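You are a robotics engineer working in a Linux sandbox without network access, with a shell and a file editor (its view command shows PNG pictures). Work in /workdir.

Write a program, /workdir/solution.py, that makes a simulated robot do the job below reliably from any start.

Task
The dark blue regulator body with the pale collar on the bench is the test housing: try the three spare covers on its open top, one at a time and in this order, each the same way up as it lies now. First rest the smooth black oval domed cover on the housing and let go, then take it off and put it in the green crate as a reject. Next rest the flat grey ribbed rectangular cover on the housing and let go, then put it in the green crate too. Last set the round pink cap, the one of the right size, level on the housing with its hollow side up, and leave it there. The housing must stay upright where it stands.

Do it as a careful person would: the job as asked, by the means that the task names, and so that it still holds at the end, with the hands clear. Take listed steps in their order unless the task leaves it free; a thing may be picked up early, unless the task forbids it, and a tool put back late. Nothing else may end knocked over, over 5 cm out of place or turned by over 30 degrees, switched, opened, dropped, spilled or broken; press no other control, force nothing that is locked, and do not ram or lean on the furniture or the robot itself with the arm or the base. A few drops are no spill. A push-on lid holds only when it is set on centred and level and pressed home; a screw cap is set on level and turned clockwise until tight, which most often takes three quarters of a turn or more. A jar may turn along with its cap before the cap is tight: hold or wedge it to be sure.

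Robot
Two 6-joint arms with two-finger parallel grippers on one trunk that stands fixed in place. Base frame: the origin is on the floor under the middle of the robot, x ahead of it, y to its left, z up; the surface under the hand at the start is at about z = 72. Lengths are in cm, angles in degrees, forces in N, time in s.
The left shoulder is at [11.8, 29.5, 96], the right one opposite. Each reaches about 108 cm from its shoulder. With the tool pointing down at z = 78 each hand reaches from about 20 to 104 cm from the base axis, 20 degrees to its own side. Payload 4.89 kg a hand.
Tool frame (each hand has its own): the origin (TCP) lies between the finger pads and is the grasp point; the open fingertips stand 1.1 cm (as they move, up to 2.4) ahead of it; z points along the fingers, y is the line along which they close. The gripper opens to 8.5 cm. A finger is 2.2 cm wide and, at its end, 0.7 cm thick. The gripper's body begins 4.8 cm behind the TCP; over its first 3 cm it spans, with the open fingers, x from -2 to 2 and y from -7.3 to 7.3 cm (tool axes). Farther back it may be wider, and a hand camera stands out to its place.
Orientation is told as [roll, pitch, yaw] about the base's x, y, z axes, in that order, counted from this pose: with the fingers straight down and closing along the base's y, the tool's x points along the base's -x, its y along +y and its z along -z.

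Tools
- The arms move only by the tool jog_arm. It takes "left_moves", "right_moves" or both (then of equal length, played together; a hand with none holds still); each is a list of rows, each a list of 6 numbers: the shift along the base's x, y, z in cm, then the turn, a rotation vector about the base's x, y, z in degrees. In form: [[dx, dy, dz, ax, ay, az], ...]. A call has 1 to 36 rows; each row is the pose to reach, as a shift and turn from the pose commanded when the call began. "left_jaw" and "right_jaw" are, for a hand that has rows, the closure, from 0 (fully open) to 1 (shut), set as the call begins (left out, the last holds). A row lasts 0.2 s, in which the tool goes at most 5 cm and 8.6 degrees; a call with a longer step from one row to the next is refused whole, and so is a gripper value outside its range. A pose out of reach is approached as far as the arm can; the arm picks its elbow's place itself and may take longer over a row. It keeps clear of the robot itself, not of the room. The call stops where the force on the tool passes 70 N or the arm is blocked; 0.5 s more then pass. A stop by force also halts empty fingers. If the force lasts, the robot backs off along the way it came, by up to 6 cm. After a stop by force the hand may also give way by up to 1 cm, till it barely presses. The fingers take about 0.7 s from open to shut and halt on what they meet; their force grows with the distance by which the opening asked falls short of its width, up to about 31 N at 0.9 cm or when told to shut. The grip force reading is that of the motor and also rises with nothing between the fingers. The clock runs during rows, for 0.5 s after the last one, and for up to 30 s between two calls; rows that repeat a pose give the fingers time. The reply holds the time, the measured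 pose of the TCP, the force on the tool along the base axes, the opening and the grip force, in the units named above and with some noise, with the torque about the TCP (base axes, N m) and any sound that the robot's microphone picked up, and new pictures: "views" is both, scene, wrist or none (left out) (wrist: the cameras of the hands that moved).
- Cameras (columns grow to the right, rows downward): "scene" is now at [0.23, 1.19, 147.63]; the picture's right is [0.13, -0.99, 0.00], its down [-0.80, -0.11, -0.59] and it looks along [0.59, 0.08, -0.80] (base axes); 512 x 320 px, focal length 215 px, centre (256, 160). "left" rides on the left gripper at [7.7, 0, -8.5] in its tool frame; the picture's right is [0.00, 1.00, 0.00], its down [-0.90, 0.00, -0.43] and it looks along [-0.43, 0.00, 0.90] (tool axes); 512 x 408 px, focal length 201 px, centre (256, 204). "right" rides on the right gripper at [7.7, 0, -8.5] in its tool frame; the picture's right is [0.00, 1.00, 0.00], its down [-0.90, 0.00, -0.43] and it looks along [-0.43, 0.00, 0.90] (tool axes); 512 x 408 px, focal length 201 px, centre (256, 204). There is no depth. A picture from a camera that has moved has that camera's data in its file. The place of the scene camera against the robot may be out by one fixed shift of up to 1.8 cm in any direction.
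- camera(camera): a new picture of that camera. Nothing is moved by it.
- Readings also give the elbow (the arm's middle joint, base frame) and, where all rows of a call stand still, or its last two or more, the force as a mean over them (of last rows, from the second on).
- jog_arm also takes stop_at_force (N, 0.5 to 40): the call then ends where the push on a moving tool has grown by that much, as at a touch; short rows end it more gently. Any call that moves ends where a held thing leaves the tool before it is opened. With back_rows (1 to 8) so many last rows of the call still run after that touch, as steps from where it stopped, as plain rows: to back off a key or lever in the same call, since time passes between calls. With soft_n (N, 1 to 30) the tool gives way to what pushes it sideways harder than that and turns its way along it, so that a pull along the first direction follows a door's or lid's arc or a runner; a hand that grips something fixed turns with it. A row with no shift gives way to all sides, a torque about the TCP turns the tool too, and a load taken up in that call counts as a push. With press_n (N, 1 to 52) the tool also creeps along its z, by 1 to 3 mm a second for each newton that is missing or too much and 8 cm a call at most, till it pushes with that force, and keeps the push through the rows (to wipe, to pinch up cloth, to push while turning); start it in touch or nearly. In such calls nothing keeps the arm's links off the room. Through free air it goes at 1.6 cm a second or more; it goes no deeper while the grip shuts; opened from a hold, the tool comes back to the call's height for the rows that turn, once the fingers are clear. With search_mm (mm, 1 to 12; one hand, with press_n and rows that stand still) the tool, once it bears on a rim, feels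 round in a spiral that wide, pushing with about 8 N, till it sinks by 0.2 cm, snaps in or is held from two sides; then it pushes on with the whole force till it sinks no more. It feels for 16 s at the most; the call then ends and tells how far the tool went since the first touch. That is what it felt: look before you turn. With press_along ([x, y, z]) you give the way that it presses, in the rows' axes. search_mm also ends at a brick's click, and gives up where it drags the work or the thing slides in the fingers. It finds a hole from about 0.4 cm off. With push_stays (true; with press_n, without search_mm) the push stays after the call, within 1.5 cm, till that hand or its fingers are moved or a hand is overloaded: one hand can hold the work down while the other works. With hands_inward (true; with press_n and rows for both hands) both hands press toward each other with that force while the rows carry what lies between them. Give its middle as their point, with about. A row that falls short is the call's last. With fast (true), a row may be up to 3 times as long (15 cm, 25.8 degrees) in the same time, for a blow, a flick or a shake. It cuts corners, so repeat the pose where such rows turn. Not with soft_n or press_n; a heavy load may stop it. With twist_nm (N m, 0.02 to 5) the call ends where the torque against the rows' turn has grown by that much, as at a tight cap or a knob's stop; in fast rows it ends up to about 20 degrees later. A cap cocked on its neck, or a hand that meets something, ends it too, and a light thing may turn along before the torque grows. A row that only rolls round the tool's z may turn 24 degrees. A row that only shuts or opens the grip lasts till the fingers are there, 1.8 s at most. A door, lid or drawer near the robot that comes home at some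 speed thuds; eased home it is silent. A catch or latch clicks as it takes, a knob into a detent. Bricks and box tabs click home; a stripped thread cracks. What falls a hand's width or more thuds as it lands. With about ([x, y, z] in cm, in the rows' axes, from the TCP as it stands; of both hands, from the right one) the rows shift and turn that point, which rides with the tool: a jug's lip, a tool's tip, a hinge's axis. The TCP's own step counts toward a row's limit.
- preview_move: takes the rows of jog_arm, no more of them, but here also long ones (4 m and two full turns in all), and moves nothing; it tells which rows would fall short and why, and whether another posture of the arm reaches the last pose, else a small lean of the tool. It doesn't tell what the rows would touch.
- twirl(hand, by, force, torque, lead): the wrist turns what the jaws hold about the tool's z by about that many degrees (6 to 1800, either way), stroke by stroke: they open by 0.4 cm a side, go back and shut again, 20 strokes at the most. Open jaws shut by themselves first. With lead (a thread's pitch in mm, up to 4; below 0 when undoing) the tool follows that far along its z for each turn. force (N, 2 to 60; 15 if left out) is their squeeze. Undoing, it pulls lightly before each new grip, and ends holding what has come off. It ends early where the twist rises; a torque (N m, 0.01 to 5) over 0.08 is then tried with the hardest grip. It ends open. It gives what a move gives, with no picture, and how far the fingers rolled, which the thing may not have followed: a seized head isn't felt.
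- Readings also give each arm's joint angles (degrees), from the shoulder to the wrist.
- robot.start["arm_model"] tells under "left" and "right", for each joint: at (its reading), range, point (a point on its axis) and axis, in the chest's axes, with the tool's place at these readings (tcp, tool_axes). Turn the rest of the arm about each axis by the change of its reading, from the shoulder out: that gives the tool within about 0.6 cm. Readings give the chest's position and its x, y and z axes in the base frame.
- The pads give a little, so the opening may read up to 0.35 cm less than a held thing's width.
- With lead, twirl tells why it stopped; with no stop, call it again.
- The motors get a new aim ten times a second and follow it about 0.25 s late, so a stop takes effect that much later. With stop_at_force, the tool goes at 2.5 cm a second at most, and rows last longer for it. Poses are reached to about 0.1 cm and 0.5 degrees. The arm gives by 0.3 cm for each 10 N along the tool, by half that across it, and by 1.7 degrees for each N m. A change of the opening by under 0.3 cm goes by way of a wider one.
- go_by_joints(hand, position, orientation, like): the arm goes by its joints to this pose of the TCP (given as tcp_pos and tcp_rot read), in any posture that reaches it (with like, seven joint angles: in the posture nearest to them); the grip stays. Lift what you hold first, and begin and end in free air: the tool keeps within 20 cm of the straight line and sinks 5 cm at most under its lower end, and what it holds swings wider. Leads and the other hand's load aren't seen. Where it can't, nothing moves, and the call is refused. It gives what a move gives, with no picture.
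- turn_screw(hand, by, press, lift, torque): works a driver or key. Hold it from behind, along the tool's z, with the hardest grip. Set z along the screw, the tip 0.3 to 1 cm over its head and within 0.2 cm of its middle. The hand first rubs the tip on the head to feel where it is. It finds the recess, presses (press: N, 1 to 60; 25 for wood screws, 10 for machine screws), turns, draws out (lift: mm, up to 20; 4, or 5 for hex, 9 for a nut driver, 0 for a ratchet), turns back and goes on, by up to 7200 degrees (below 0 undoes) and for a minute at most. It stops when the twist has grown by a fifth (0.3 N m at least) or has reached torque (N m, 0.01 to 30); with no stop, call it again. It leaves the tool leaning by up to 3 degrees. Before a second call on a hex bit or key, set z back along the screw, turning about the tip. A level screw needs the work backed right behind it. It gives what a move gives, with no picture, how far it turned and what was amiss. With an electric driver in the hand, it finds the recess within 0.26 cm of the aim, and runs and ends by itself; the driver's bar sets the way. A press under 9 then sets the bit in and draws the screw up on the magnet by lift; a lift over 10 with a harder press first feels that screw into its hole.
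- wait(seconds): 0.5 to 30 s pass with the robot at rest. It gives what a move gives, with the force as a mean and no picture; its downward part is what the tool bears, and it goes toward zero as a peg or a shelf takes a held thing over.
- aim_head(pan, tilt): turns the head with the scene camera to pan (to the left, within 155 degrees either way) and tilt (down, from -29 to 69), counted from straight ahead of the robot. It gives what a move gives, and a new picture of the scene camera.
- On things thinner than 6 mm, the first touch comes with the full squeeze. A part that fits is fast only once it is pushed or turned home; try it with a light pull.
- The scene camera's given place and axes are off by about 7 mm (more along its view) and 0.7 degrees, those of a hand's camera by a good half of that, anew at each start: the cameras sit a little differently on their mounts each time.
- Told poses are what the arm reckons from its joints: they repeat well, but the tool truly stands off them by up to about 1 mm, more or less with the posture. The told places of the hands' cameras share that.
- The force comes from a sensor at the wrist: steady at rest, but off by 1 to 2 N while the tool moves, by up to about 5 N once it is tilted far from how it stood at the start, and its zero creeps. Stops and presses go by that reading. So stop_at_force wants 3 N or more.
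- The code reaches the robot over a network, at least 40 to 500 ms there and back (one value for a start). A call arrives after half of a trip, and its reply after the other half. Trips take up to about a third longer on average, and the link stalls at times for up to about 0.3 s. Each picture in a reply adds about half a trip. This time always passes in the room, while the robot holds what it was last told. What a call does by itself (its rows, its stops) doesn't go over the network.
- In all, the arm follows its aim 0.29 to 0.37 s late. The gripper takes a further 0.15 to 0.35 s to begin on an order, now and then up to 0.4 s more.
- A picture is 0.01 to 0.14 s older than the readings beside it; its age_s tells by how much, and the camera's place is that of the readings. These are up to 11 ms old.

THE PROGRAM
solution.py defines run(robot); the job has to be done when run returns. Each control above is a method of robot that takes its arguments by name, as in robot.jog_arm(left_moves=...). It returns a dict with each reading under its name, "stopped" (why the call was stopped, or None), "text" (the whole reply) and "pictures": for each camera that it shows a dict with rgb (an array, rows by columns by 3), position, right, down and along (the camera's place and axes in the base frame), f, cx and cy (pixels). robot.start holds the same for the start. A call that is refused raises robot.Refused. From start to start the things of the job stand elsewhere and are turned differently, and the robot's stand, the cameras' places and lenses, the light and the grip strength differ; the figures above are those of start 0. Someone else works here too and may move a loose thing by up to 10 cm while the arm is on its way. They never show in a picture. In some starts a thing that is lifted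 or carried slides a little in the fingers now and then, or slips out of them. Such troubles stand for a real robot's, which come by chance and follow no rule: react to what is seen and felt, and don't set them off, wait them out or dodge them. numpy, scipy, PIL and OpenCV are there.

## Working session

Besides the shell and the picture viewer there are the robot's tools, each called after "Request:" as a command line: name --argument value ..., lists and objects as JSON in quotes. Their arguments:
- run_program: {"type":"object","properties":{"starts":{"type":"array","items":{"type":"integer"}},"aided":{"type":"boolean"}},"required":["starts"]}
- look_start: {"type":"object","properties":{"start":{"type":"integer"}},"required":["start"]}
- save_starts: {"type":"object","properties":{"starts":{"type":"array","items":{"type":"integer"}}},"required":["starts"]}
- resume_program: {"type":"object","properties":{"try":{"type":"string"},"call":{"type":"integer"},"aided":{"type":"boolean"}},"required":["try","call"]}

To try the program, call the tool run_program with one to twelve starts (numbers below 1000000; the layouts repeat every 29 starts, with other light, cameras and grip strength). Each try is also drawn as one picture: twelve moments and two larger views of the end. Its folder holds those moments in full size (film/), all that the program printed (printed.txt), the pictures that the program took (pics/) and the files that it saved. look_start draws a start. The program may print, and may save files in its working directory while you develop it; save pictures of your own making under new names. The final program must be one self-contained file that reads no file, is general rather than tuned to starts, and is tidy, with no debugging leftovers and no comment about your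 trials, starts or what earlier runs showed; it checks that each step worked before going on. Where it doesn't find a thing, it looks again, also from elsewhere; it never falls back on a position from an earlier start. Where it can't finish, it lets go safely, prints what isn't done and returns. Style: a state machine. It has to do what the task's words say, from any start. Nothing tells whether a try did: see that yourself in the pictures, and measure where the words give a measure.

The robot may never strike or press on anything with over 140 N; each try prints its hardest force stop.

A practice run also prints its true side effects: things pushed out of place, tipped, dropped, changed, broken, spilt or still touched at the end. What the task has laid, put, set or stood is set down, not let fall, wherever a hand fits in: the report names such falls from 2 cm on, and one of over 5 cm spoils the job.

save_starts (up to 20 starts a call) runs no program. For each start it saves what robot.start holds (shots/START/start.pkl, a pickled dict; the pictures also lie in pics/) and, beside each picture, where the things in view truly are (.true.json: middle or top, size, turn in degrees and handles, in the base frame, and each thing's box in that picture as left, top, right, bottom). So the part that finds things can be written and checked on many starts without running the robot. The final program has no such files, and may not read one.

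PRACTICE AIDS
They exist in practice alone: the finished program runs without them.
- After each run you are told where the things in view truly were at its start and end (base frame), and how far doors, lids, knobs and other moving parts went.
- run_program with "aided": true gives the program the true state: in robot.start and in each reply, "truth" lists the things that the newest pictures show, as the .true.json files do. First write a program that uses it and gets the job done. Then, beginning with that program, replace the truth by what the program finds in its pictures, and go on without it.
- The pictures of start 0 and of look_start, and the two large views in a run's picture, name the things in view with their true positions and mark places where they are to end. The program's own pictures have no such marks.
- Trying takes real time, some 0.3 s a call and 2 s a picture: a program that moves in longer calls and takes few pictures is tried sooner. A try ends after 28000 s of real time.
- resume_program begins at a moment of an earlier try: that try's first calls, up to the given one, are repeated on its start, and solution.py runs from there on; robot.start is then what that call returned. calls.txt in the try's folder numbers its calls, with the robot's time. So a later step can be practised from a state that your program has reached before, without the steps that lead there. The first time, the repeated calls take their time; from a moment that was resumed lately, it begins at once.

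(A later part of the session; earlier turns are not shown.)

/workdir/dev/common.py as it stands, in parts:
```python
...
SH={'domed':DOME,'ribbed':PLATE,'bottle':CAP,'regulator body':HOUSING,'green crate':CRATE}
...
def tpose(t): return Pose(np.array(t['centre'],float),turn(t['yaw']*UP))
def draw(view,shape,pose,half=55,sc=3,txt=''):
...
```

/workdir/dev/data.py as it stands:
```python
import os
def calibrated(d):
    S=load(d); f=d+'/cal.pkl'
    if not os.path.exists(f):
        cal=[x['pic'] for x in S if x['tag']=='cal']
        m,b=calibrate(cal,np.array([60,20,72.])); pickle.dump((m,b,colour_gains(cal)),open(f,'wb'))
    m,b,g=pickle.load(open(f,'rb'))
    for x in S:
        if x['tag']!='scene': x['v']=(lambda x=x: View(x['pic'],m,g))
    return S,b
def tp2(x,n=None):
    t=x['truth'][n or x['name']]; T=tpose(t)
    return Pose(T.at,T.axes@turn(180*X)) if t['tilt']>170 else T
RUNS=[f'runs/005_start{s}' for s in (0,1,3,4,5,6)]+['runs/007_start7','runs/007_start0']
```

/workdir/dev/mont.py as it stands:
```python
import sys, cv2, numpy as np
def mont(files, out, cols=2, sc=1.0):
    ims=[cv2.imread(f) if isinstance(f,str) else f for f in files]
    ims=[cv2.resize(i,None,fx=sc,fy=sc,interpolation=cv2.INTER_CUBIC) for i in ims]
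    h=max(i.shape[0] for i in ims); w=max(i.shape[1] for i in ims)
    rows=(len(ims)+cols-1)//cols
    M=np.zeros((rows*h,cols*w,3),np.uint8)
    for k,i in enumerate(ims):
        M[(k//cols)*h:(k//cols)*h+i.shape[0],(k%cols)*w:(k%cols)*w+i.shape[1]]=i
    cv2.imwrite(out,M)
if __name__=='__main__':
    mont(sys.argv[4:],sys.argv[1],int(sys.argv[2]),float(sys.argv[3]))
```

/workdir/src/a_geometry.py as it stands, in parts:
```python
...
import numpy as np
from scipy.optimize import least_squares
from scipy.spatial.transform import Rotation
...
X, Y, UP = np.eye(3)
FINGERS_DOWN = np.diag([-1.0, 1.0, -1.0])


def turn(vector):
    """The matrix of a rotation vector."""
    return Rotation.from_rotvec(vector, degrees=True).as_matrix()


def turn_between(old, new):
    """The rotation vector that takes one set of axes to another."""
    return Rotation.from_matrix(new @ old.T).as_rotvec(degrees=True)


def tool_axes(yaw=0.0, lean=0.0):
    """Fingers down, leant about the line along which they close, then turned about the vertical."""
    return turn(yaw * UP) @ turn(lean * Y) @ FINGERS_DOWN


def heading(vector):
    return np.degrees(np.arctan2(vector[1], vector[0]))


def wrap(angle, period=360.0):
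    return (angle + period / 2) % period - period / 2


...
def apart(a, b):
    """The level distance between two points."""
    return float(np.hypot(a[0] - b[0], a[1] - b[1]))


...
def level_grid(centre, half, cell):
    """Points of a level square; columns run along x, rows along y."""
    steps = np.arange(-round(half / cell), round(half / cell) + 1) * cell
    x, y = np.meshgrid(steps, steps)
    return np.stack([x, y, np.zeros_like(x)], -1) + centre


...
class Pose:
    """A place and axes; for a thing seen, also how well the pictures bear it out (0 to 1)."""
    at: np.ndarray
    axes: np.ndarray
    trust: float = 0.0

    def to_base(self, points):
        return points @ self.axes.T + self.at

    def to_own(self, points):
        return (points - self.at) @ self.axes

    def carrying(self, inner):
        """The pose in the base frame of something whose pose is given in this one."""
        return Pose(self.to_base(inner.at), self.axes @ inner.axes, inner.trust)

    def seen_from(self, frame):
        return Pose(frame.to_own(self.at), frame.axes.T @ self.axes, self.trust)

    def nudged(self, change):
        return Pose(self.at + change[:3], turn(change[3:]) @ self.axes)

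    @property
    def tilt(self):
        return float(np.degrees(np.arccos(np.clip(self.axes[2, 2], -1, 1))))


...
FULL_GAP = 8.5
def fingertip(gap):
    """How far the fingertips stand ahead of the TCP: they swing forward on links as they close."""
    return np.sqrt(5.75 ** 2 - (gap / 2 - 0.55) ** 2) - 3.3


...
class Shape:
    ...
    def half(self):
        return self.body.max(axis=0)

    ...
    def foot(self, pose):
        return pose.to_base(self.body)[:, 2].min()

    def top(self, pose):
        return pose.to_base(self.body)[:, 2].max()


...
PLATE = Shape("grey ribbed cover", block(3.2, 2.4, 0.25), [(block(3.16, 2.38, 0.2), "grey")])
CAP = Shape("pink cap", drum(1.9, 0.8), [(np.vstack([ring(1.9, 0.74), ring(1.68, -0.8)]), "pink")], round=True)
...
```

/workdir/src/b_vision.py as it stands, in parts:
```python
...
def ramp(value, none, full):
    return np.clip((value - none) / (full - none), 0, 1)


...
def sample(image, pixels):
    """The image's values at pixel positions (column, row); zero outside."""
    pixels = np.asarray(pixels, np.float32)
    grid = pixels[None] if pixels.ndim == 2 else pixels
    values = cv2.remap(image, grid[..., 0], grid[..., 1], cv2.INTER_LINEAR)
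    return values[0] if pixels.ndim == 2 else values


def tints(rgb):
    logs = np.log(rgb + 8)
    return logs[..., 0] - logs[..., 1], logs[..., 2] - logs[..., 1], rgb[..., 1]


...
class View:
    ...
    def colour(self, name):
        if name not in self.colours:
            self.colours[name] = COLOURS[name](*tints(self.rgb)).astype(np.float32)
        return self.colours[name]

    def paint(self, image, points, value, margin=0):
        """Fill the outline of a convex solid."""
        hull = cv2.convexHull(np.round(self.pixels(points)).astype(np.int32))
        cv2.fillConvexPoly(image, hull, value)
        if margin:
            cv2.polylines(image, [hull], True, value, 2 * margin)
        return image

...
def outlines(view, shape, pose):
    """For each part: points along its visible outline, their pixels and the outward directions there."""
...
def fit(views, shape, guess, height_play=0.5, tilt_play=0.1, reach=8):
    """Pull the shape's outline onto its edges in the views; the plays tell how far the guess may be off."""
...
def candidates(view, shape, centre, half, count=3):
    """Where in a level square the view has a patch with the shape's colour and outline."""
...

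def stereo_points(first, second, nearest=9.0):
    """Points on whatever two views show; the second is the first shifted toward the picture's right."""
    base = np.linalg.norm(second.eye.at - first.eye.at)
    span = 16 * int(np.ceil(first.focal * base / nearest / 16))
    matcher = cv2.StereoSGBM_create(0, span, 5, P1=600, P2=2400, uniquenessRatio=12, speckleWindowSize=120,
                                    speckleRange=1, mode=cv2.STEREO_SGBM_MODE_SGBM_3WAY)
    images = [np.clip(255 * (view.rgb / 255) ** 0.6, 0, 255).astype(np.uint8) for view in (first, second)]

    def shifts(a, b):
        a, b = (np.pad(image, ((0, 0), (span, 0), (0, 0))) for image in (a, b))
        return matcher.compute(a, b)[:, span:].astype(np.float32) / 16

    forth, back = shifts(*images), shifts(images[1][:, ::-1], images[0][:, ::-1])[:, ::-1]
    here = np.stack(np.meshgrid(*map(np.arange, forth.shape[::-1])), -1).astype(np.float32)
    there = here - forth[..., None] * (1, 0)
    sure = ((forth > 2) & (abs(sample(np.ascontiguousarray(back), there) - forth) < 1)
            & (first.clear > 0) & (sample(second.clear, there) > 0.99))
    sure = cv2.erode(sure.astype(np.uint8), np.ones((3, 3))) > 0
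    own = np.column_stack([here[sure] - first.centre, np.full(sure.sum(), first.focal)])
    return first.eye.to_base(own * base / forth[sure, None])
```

View /workdir/dev/b.png

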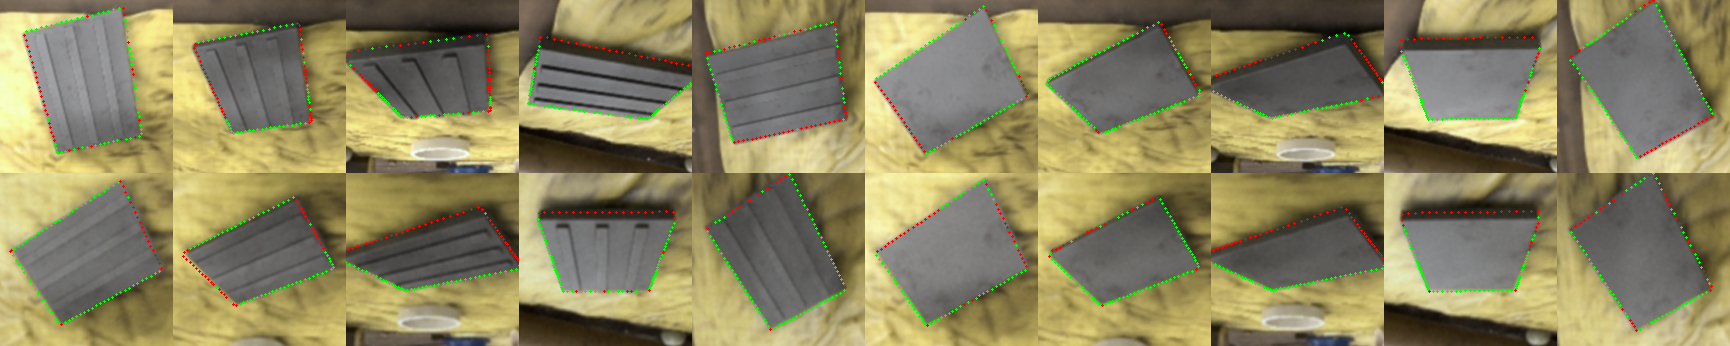

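```bash
cd /workdir && python - <<'E'
s=open('src/b_vision.py').read()
i=s.index("\n\ndef stereo_points")
stereo=s[i:]; s=s[:i]
s+='''

def sightings(views, shape, centre, half):
    """The places in a level square where the views may show the thing lying level, likeliest first."""
    guesses = []
    for view in views:
        guesses += [guess for guess in candidates(view, shape, centre, half)
                    if all(apart(guess.at, other.at) > 1.5 for other in guesses)]
    return sorted((fit(views, shape, guess, height_play=0.1) for guess in guesses), key=lambda pose: -pose.trust)


def fit_any_tilt(views, shape, guess, grounds):
    """The pose of a thing that may lie at any tilt on ground of one of the given heights."""
    tilts = [np.zeros(3)] + [tilt * turn(way * UP) @ X for tilt in (35, 80) for way in range(0, 360, 45)]
    poses = []
    for ground, tilt, spin in itertools.product(grounds, tilts, (0,) if shape.round else (0, 90)):
        start = Pose(guess.at, turn(tilt) @ turn(spin * UP) @ guess.axes)
        start = start.shifted((ground - shape.foot(start)) * UP)
        poses.append(fit(views, shape, start, height_play=3, tilt_play=30, reach=12))
    best = max(poses, key=lambda pose: pose.trust)
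    best = fit(views, shape, best if best.tilt < 90 else best.flipped(), height_play=3, tilt_play=30, reach=4)
    level = fit(views, shape, best.levelled(), height_play=3, reach=4)
    return level if level.trust > best.trust - 0.05 else best


def face_spots(view, pose, height, pixels):
    """Where the rays through the pixels cross a plane at that height in the thing's own frame."""
    eye, rays = pose.to_own(view.eye.at), view.rays(pixels) @ pose.axes
    return eye[:2] + rays[:, :2] * (height - eye[2]) / rays[:, 2:]


def rib_contrast(view, pose):
    """How much more the side of the plate that faces the view is lined along it than across it."""
    face = level_grid(0.15 * np.sign(pose.to_own(view.eye.at)[2]) * UP, 1.9, 0.05)
    pixels = view.pixels(pose.to_base(face))
    if sample(view.clear, pixels).mean() < 0.95:
        return 0.0
    logs = np.log(sample(view.rgb.mean(2), pixels) + 15)
    fine = logs - cv2.GaussianBlur(logs, (0, 0), 5)
    return float(np.median(fine, axis=1).std() - np.median(fine, axis=0).std())


def liner_match(view, pose):
    """How well the white in the cap lies where its liner, or the label on its outside, would show."""
    inside = view.paint(np.zeros_like(view.clear), pose.to_base(0.85 * CAP.skin), 1) * view.clear
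    pixels = np.argwhere(inside)[:, ::-1].astype(float)
    if not len(pixels):
        return 0.0
    rim, liner, label = (np.linalg.norm(face_spots(view, pose, z, pixels), axis=1) for z in (0.8, -0.5, -0.8))
    side = pose.to_own(view.eye.at)[2]
    white = (rim < 1.65) & (liner < 1.5) if side > 0 else label < 1.2
    return float(np.mean(white != (sample(view.colour("pink"), pixels) > 0.5)))


def true_way_up(views, shape, pose, bench):
    """Of the pose and the same turned over, the one that the views bear out."""
    if shape is PLATE:
        facing = [view for view in views if pose.to_own(view.eye.at)[2] > 0]
        return pose if any(rib_contrast(view, pose) > 0.006 for view in facing) else pose.flipped()
    if shape is CAP:
        return max(pose, pose.flipped(), key=lambda each: sum(liner_match(view, each) for view in views))
    over = pose.flipped().shifted(-1.5 * pose.axes[:, 2])
    over = fit(views, shape, over, height_play=3, tilt_play=30 if pose.tilt > LEVEL else 0.1)
    return over if over.trust > pose.trust and shape.foot(over) > bench - 0.6 else pose
'''
open('src/b_vision.py','w').write(s)

s=open('src/a_geometry.py').read()
s=s.replace('''FINGERS_DOWN = np.diag([-1.0, 1.0, -1.0])
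''','''FINGERS_DOWN = np.diag([-1.0, 1.0, -1.0])
LEVEL = 7.0  # a smaller tilt counts as none
''')
s=s.replace('''    @property
    def tilt(self):''','''    def shifted(self, shift):
        return Pose(self.at + shift, self.axes, self.trust)

    def advanced(self, distance):
        return self.shifted(distance * self.axes[:, 2])

    def flipped(self):
        return Pose(self.at, self.axes @ turn(180 * X), self.trust)

    def levelled(self, most=180.0):
        """Turned toward level the shortest way, by that angle at most."""
        axis = np.cross(self.axes[:, 2], UP)
        back = min(self.tilt, most) * axis / (np.linalg.norm(axis) + 1e-9)
        return Pose(self.at, turn(back) @ self.axes, self.trust)

    def way_to(self, goal, step):
        """Evenly spaced poses up to the goal, at most a step and 8 degrees apart."""
        change = np.append(goal.at - self.at, turn_between(self.axes, goal.axes))
        count = int(max(np.linalg.norm(change[:3]) / step, np.linalg.norm(change[3:]) / 8)) + 1
        return [self.nudged(change * (k + 1) / count) for k in range(count)]

    @property
    def tilt(self):''')
open('src/a_geometry.py','w').write(s)

open('src/c_planning.py','w').write('''

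# ------------------------------------------------------------------------------- keeping clear
'''+stereo[1:]+'''

class Relief:
    """The heights of whatever stands in front of the robot, as last seen from above."""
    CELL = 0.5

    def __init__(self):
        self.grid = level_grid(np.array([70.0, 10.0, 0.0]), 70, self.CELL)

    def update(self, points, centre, reach):
        points = points[np.linalg.norm((points - centre)[:, :2], axis=1) < reach]
        size = len(self.grid)
        cells = np.round((points - self.grid[0, 0])[:, :2] / self.CELL).astype(int)
        inside = ((cells >= 0) & (cells < size)).all(1)
        heights = np.zeros((size, size))
        np.maximum.at(heights, (cells[inside, 1], cells[inside, 0]), points[inside, 2])
        heights = np.minimum(heights, ndimage.rank_filter(heights, -4, size=3))
        self.grid[..., 2] = np.where(heights > 0, heights, self.grid[..., 2])

    def points(self, without):
        """The seen points but those on the given things, each a shape and its pose."""
        keep = self.grid[..., 2] > 0
        for shape, pose in without:
            corners = np.round((pose.to_base(shape.skin) - self.grid[0, 0])[:, :2] / self.CELL).astype(np.int32)
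            covered = cv2.fillConvexPoly(np.zeros(keep.shape, np.uint8), cv2.convexHull(corners), 1)
            covered = ndimage.distance_transform_edt(covered == 0) * self.CELL <= 1.0
            keep &= ~covered | (self.grid[..., 2] > shape.top(pose) + 1.5)
        return self.grid[keep]

    def bare_spots(self, bench):
        """Points of the bench with a hand's width of level room around them."""
        bare = ndimage.median_filter(abs(self.grid[..., 2] - bench), 3) < 1.0
        roomy = ndimage.distance_transform_edt(bare) * self.CELL > 7
        return self.grid[::4, ::4][roomy[::4, ::4]]


def hand_blocks(gap, width=None):
    """The room taken by a hand that closes from gap to width: x from, to; |y| from, to; z up to (tool frame)."""
    width = gap if width is None else width
    inner, outer, tip = width / 2, gap / 2, fingertip(width)
    return [(-1.1, 1.1, inner, outer + 0.8, tip), (-1.1, 1.1, inner, outer + 1.4, tip - 1.2),
            (-2.2, 2.2, inner, outer + 3.3, tip - 3.8), (-2.6, 2.6, 0, 7.9, -4.5),
            (-5.1, 5.1, 0, 5.1, -6.0), (4.0, 11.5, 0, 3.3, -6.7)]


def overlap(obstacles, tool, blocks, margin):
    """How far the hand has to draw back along its fingers to clear the points within a margin of its sides."""
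    x, y, z = tool.to_own(obstacles).T
    return max((ahead - z[(x > x0 - margin) & (x < x1 + margin) & (abs(y) > y0 - margin) & (abs(y) < y1 + margin)])
               .max(initial=-np.inf) for x0, x1, y0, y1, ahead in blocks)


def nearby(obstacles, point):
    return obstacles[abs(obstacles - point)[:, :2].max(axis=1) < 20]


def raised_clear(obstacles, tool, blocks, margin=2.0, headroom=1.5):
    """The pose raised until the hand is clear of the obstacles."""
    obstacles = nearby(obstacles, tool.at)
    while (lack := overlap(obstacles, tool, blocks, margin) + headroom) > 0.01:
        tool = tool.shifted(min(lack, 2.0) * UP)
    return tool


def arch(heights):
    """The lowest line without a dip that stays at or over evenly spaced heights."""
    line = np.array(heights, float)
    for i, j in itertools.combinations(range(len(line)), 2):
        line[i:j + 1] = np.maximum(line[i:j + 1], np.linspace(heights[i], heights[j], j - i + 1))
    return line


@dataclass
class Grasp:
    """A way to take a cover: the tool's axes, the cover's width between the fingers and their opening,
    how far along the tool's x they are off its middle, and how far their tips are to go past its middle."""
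    axes: np.ndarray
    width: float
    opening: float
    offset: float
    depth: float

    def tool(self, pose):
        return Pose(pose.at + self.offset * self.axes[:, 0], self.axes).advanced(self.depth - fingertip(self.width))


def grasps(shape, pose, obstacles, ground, failed):
    """The ways to take a cover by its edge, best first: deep, roomy, upright and unlike those that failed."""
    obstacles = nearby(obstacles, pose.at)
    own_axes = pose.axes if pose.tilt > LEVEL else pose.levelled().axes
    angles, offsets = (range(0, 360, 90), (0, -1.2, 1.2)) if shape is PLATE else (range(0, 360, 15), (0,))
    rated = []
    for angle, offset, lean, slack in itertools.product(angles, offsets, (0, -25, 25), (1.8, 0.8)):
        own = turn(angle * UP) @ X
        across, width = own_axes @ own, np.ptp(shape.body @ own)
        yaw, roll = wrap(heading(across) - 90), np.degrees(np.arcsin(np.clip(across[2], -1, 1)))
        if abs(yaw) > 140 or abs(roll) > 40:
            continue
        axes = turn(yaw * UP) @ turn(roll * X) @ tool_axes(0, lean)
        wanted = min(shape.half[2] / max(abs(own_axes[:, 2] @ axes[:, 2]), 0.3) + 1.0, 2.4)
        grasp = Grasp(axes, width, min(width + slack, FULL_GAP), offset, wanted)
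        blocks = hand_blocks(grasp.opening, width)
        depths = [wanted - max(overlap(obstacles, grasp.tool(pose), blocks, margin), 0) for margin in (0.3, 0.7, 1.5, 3)]
        grasp.depth = max(depths[0], 0.3)
        room = np.mean(ramp(np.array(depths), -1.0, np.clip(pose.at[2] - ground, 0.25, wanted)))
        awkward = (abs(yaw) / 900 + abs(roll) / 150 + abs(lean) / 60 + abs(offset) / 8 + 0.15 * (slack < 1)
                   + 0.12 * (width < 2 * shape.half[0] - 0.5) + max(-depths[0], 0) / 5
                   + 0.4 * sum(abs(other @ across) > 0.9 for other in failed))
        rated.append((room - awkward, grasp))
    return [grasp for _, grasp in sorted(rated, key=lambda entry: -entry[0])]
''')

open('src/d_arm.py','w').write('''

# ---------------------------------------------------------------------------------------- arms

class Setback(Exception):
    """A step has not worked, but may do so at another go."""


class Dropped(Setback):
    """The held cover has left the fingers."""


class Arm:
    def __init__(self, robot, side):
        self.robot, self.side = robot, side
        self.gripped = 0.0
        self.read(robot.start)

    def read(self, reply):
        turned = Rotation.from_euler("xyz", reply[f"{self.side}_tcp_rot"], degrees=True).as_matrix()
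        self.tool = Pose(np.array(reply[f"{self.side}_tcp_pos"], float), turned @ FINGERS_DOWN)
        self.gap = min(reply[f"{self.side}_finger_gap"], FULL_GAP)

    def rows(self, poses):
        return {f"{self.side}_moves": [np.append(pose.at - self.tool.at, turn_between(self.tool.axes, pose.axes)).tolist()
                                       for pose in poses]}

    def reaches(self, *poses):
        return f"{self.side} hand would fall short" not in self.robot.preview_move(**self.rows(poses))

    def jog(self, poses, gap=None, **options):
        """Go through the poses; tells whether something stopped the hand."""
        if gap is not None:
            options[f"{self.side}_jaw"] = float(np.clip(1 - gap / FULL_GAP, 0, 1))
        for first in range(0, len(poses), 36):
            reply = self.robot.jog_arm(**self.rows(poses[first:first + 36]), **options)
            self.read(reply)
            if self.gripped and (self.gap < self.gripped / 2 or "left the tool" in (reply["stopped"] or "")):
                self.gripped = 0.0
                raise Dropped("it slipped out of the fingers")
            if reply["stopped"]:
                return True
        return False

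    def follow(self, poses, gap=None):
        """Go through the poses and come to rest at the last."""
        goal = poses[-1]
        if self.jog(poses + [goal], gap):
            raise Setback(f"the {self.side} hand was stopped on its way")
        if np.linalg.norm(goal.at - self.tool.at) > 0.8 or np.linalg.norm(turn_between(self.tool.axes, goal.axes)) > 3:
            raise Setback(f"the {self.side} hand fell short")

    def move(self, goal, gap=None, step=3.0):
        self.follow(self.tool.way_to(goal, step), gap)

    def feel(self, goal):
        """Creep toward the goal; tells whether the hand touched something first."""
        return self.jog(self.tool.way_to(goal, 0.15), stop_at_force=3)

    def grip(self, width):
        self.jog([self.tool], gap=0.0)
        if abs(self.gap - width) > 0.7:
            raise Setback(f"the fingers closed to {self.gap:.1f} cm instead of {width:.1f} cm")
        self.gripped = self.gap

    def release(self, gap):
        self.gripped = 0.0
        self.jog([self.tool], gap)
''')
E
sed -i 's/^from scipy.optimize/from scipy import ndimage\nfrom scipy.optimize/' src/a_geometry.py
cat > dev/t10.py <<'E'
exec(open('dev/common.py').read())
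ims=[]
for r in RUNS:
    S,b=calibrated(r); cal=[x for x in S if x['tag']=='cal']; V=[x['v']() for x in cal]
    for n,sh in list(SH.items())[:4]:
        t=time.time(); T=tpose(cal[-1]['truth'][n])
        F=sightings(V,sh,np.array([62,15,b+0.2+sh.half[2]]),42)
        print(r[-10:],n[:6],len(F),round(time.time()-t,1),[(round(p.trust,2),round(apart(p.at,T.at),1)) for p in F[:3]])
for r in RUNS[-2:]:
    S,b=calibrated(r)
    for tag in ('stereo','up','high','down'):
        X_=[x for x in S if x['name']=='ribbed' and x['tag']==tag]
        print(tag,[round(1000*rib_contrast(x['v'](),fit([x['v']()],PLATE,tp2(x))),1) for x in X_])
E
python dev/t10.py
```

```text
005_start0 domed 11 2.5 [(0.72, 0.1), (0.24, 56.4), (0.2, 22.7)]
005_start0 ribbed 9 2.2 [(0.68, 0.1), (0.5, 47.3), (0.42, 38.5)]
005_start0 bottle 3 0.4 [(0.76, 0.1), (0.02, 3.3), (0.02, 3.3)]
005_start0 regula 5 1.5 [(0.55, 0.1), (0.03, 4.3), (0.03, 4.6)]
005_start1 domed 7 2.3 [(0.66, 0.1), (0.32, 58.4), (0.3, 48.3)]
005_start1 ribbed 10 2.3 [(0.77, 0.1), (0.38, 45.3), (0.35, 48.7)]
005_start1 bottle 3 0.4 [(0.87, 0.2), (0.02, 3.1), (0.02, 3.1)]
005_start1 regula 5 1.4 [(0.67, 0.2), (0.02, 3.5), (0.02, 41.3)]
005_start3 domed 8 2.3 [(0.64, 0.1), (0.25, 65.7), (0.25, 55.7)]
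005_start3 ribbed 9 2.2 [(0.8, 0.1), (0.41, 36.8), (0.37, 50.4)]
005_start3 bottle 3 0.4 [(0.75, 0.1), (0.02, 3.2), (0.02, 3.2)]
005_start3 regula 5 1.4 [(0.62, 0.1), (0.03, 42.1), (0.02, 3.6)]
005_start4 domed 10 2.4 [(0.54, 0.2), (0.4, 73.3), (0.32, 53.9)]
005_start4 ribbed 10 2.3 [(0.82, 0.2), (0.36, 38.3), (0.27, 44.4)]
005_start4 bottle 3 0.4 [(0.85, 0.2), (0.03, 3.2), (0.03, 3.1)]
005_start4 regula 7 1.7 [(0.68, 0.2), (0.04, 3.6), (0.03, 3.6)]
005_start5 domed 12 2.7 [(0.6, 0.1), (0.35, 54.8), (0.24, 52.9)]
005_start5 ribbed 10 2.3 [(0.82, 0.2), (0.24, 13.1), (0.21, 51.8)]
005_start5 bottle 4 0.5 [(0.74, 0.2), (0.74, 0.2), (0.03, 3.3)]
005_start5 regula 5 1.4 [(0.67, 0.1), (0.03, 42.3), (0.03, 3.5)]
005_start6 domed 7 2.3 [(0.57, 0.1), (0.36, 56.8), (0.35, 56.6)]
005_start6 ribbed 7 2.2 [(0.73, 0.1), (0.35, 22.7), (0.34, 39.3)]
005_start6 bottle 4 0.5 [(0.77, 0.2), (0.77, 0.2), (0.02, 3.2)]
005_start6 regula 5 1.5 [(0.67, 0.3), (0.02, 3.4), (0.02, 3.5)]
007_start7 domed 13 2.8 [(0.71, 0.2), (0.36, 68.2), (0.35, 46.4)]
007_start7 ribbed 10 2.3 [(0.75, 0.1), (0.37, 45.3), (0.3, 48.1)]
007_start7 bottle 4 0.5 [(0.78, 0.2), (0.78, 0.2), (0.02, 3.0)]
007_start7 regula 6 1.7 [(0.71, 0.2), (0.02, 3.8), (0.02, 4.4)]
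007_start0 domed 10 2.6 [(0.72, 0.1), (0.23, 56.4), (0.19, 22.6)]
007_start0 ribbed 9 2.4 [(0.69, 0.1), (0.48, 47.3), (0.4, 38.5)]
007_start0 bottle 5 0.6 [(0.77, 0.1), (0.77, 0.1), (0.02, 3.3)]
007_start0 regula 3 1.1 [(0.55, 0.2), (0.03, 4.3), (0.01, 3.3)]
stereo [3.8, 13.4]
up [32.9, 43.8, 86.4, 179.0, 48.6]
high [-0.2]
down [2.3, 1.4, -1.5, 1.3, -0.3]
stereo [2.5, 3.7]
up [25.7, 37.1, 59.4, 33.8, 31.1]
high [-0.3]
down [3.4, 0.9, -0.7, 1.9, -0.7]
```

```bash
cd /workdir && cat > dev/t14.py <<'E'
exec(open('dev/common.py').read())
ims=[]
for r,sh in ((RUNS[0],PLATE),(RUNS[3],DOME),(RUNS[5],DOME)):
    S,b=calibrated(r); cal=[x for x in S if x['tag']=='cal']; V=[x['v']() for x in cal]
    F=sightings(V,sh,np.array([62,15,b+0.2+sh.half[2]]),42)
    for p in F[:5]:
        n=[sum(len(o[1]) for o in outlines(v,sh,p)) for v in V]
        ims.append(draw(V[int(np.argmax(n))],sh,p,50,2.6,f'{p.trust:.2f} {p.at.round()} {sum(n)}'))
mont(ims,'dev/a.png',5)
E
python dev/t14.py
```

```text
(no output)
```

View /workdir/dev/a.png

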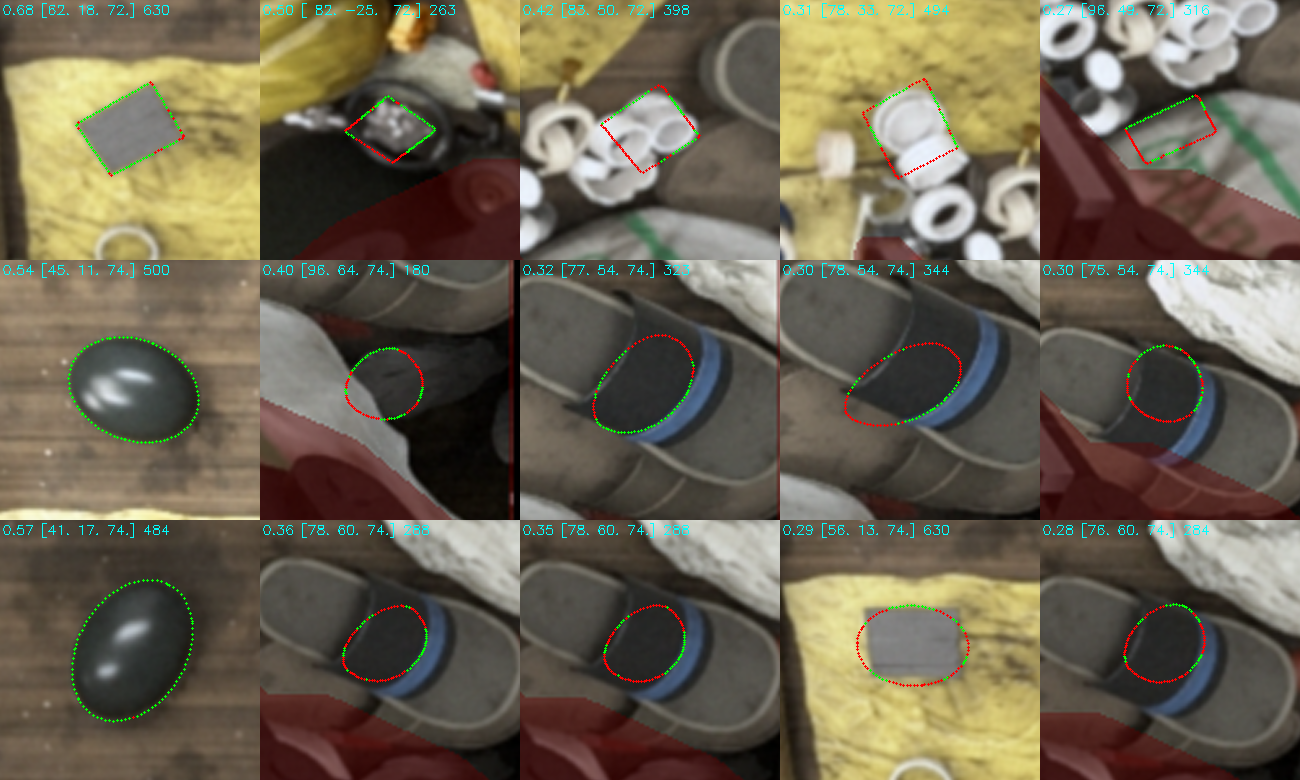

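```bash
cd /workdir && ls src && wc -l src/* && grep -n "def \|^class " src/b_vision.py src/c_planning.py src/d_arm.py | cut -c1-110 | tail -45
```

```text
a_geometry.py
b_vision.py
c_planning.py
d_arm.py
  189 src/a_geometry.py
  337 src/b_vision.py
  134 src/c_planning.py
   68 src/d_arm.py
  728 total
src/b_vision.py:97:def common_marks(views, grid):
src/b_vision.py:118:def calibrate(pictures, middle):
src/b_vision.py:125:    def crossings(mount, marks):
src/b_vision.py:150:def outlines(view, shape, pose):
src/b_vision.py:169:def edges(view, colour, spots, outward, reach):
src/b_vision.py:174:    def profile(image, *shifts):
src/b_vision.py:193:def fit(views, shape, guess, height_play=0.5, tilt_play=0.1, reach=8):
src/b_vision.py:222:def filled(views, shape, pose):
src/b_vision.py:238:def candidates(view, shape, centre, half, count=3):
src/b_vision.py:248:    def stencil(points, yaw):
src/b_vision.py:252:    def share(colour, area):
src/b_vision.py:276:def sightings(views, shape, centre, half):
src/b_vision.py:285:def fit_any_tilt(views, shape, guess, grounds):
src/b_vision.py:299:def face_spots(view, pose, height, pixels):
src/b_vision.py:305:def rib_contrast(view, pose):
src/b_vision.py:316:def liner_match(view, pose):
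src/b_vision.py:328:def true_way_up(views, shape, pose, bench):
src/c_planning.py:5:def stereo_points(first, second, nearest=9.0):
src/c_planning.py:13:    def shifts(a, b):
src/c_planning.py:27:class Relief:
src/c_planning.py:31:    def __init__(self):
src/c_planning.py:34:    def update(self, points, centre, reach):
src/c_planning.py:44:    def points(self, without):
src/c_planning.py:54:    def bare_spots(self, bench):
src/c_planning.py:61:def hand_blocks(gap, width=None):
src/c_planning.py:70:def overlap(obstacles, tool, blocks, margin):
src/c_planning.py:77:def nearby(obstacles, point):
src/c_planning.py:81:def raised_clear(obstacles, tool, blocks, margin=2.0, headroom=1.5):
src/c_planning.py:89:def arch(heights):
src/c_planning.py:98:class Grasp:
src/c_planning.py:107:    def tool(self, pose):
src/c_planning.py:111:def grasps(shape, pose, obstacles, ground, failed):
src/d_arm.py:5:class Setback(Exception):
src/d_arm.py:9:class Dropped(Setback):
src/d_arm.py:13:class Arm:
src/d_arm.py:14:    def __init__(self, robot, side):
src/d_arm.py:19:    def read(self, reply):
src/d_arm.py:24:    def rows(self, poses):
src/d_arm.py:28:    def reaches(self, *poses):
src/d_arm.py:31:    def jog(self, poses, gap=None, **options):
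src/d_arm.py:45:    def follow(self, poses, gap=None):
src/d_arm.py:53:    def move(self, goal, gap=None, step=3.0):
src/d_arm.py:56:    def feel(self, goal):
src/d_arm.py:60:    def grip(self, width):
src/d_arm.py:66:    def release(self, gap):
```

```bash
cd /workdir && cat > dev/t15.py <<'E'
exec(open('dev/common.py').read())
ims=[]
for r in RUNS[:6]:
    S,b=calibrated(r)
    for x in S:
        if x['tag']=='crated' or (x['tag']=='high' and x['name']=='domed'):
            v=x['v'](); sh=SH[x['name']]; T=tp2(x)
            m=v.paint(np.zeros_like(v.clear),T.to_base(sh.skin*0.9),1)>0; o=(v.paint(np.zeros_like(v.clear),T.to_base(sh.skin*1.6),1)-v.paint(np.zeros_like(v.clear),T.to_base(sh.skin*1.1),1))>0
            print(r[-1],x['tag'],x['name'],[np.percentile(t[m],[10,50,90]) for t in tints(v.rgb)],[np.median(t[o]).round(2) for t in tints(v.rgb)])
            if x['tag']=='crated': ims.append(draw(v,sh,T,50,2.6))
mont(ims,'dev/a.png',5)
E
python dev/t15.py | sed 's/array//g; s/np.float32//g; s/, dtype=float32//g; s/  */ /g'
```

```text
0 high domed [([-0.08, -0.05, -0.02]), ([-0.08, -0.03, 0.01]), ([ 52.7 , 62.89, 104.8 ])] [(0.13), (-0.17), (92.54)]
0 crated domed [([-0.18, -0.1 , -0.05]), ([-0.14, -0.04, 0.01]), ([47.73, 57.81, 96.25])] [(-0.28), (-0.25), (143.89)]
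0 crated ribbed [([-0.02, -0.01, -0. ]), ([-0.01, 0. , 0.01]), ([141.93, 145.96, 150.24])] [(-0.27), (-0.26), (160.97)]
1 high domed [([-0.08, -0.05, -0.02]), ([-0.08, -0.03, 0.02]), ([39.11, 51.36, 96.49])] [(0.14), (-0.17), (67.41)]
1 crated domed [([-0.19, -0.07, -0.02]), ([-0.21, -0.08, 0.01]), ([41.91, 51.24, 94.78])] [(-0.27), (-0.28), (129.18)]
1 crated ribbed [([0.01, 0.02, 0.03]), ([-0.04, -0.03, -0.02]), ([102.75, 110.76, 116.9 ])] [(-0.26), (-0.3), (123.32)]
3 high domed [([-0.08, -0.06, -0.02]), ([-0.08, -0.03, 0.02]), ([39.69, 50.3 , 86.62])] [(0.13), (-0.16), (64.82)]
3 crated domed [([-0.19, -0.1 , -0.05]), ([-0.15, -0.05, 0.02]), ([45.38, 55.69, 99.93])] [(-0.3), (-0.25), (133.88)]
3 crated ribbed [([-0.02, -0.01, -0. ]), ([-0.01, 0.01, 0.01]), ([116.56, 124.02, 130.96])] [(-0.29), (-0.27), (139.45)]
4 high domed [([-0.09, -0.07, -0.02]), ([-0.08, -0.04, 0.01]), ([ 55.02, 73.31, 137.76])] [(0.13), (-0.18), (110.14)]
4 crated domed [([-0.19, -0.11, -0.05]), ([-0.13, -0.05, 0. ]), ([ 51.02, 64.42, 127.36])] [(-0.31), (-0.27), (156.63)]
4 crated ribbed [([-0.02, -0.01, -0. ]), ([-0.02, -0. , 0. ]), ([148.68, 161.19, 166.63])] [(-0.28), (-0.28), (178.93)]
5 high domed [([-0.08, -0.05, -0.01]), ([-0.08, -0.03, 0.01]), ([ 50.87, 69.87, 142.58])] [(0.14), (-0.17), (91.68)]
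6 high domed [([-0.08, -0.05, -0.01]), ([-0.08, -0.04, 0.01]), ([41.94, 51.82, 87.94])] [(0.13), (-0.18), (71.17)]
6 crated domed [([-0.17, -0.09, -0.05]), ([-0.16, -0.06, -0. ]), ([35.15, 45.81, 77.47])] [(-0.29), (-0.26), (112.36)]
6 crated ribbed [([-0.02, -0.01, 0. ]), ([-0.02, -0.01, 0. ]), ([103.48, 109.66, 113.77])] [(-0.29), (-0.28), (122.32)]
```

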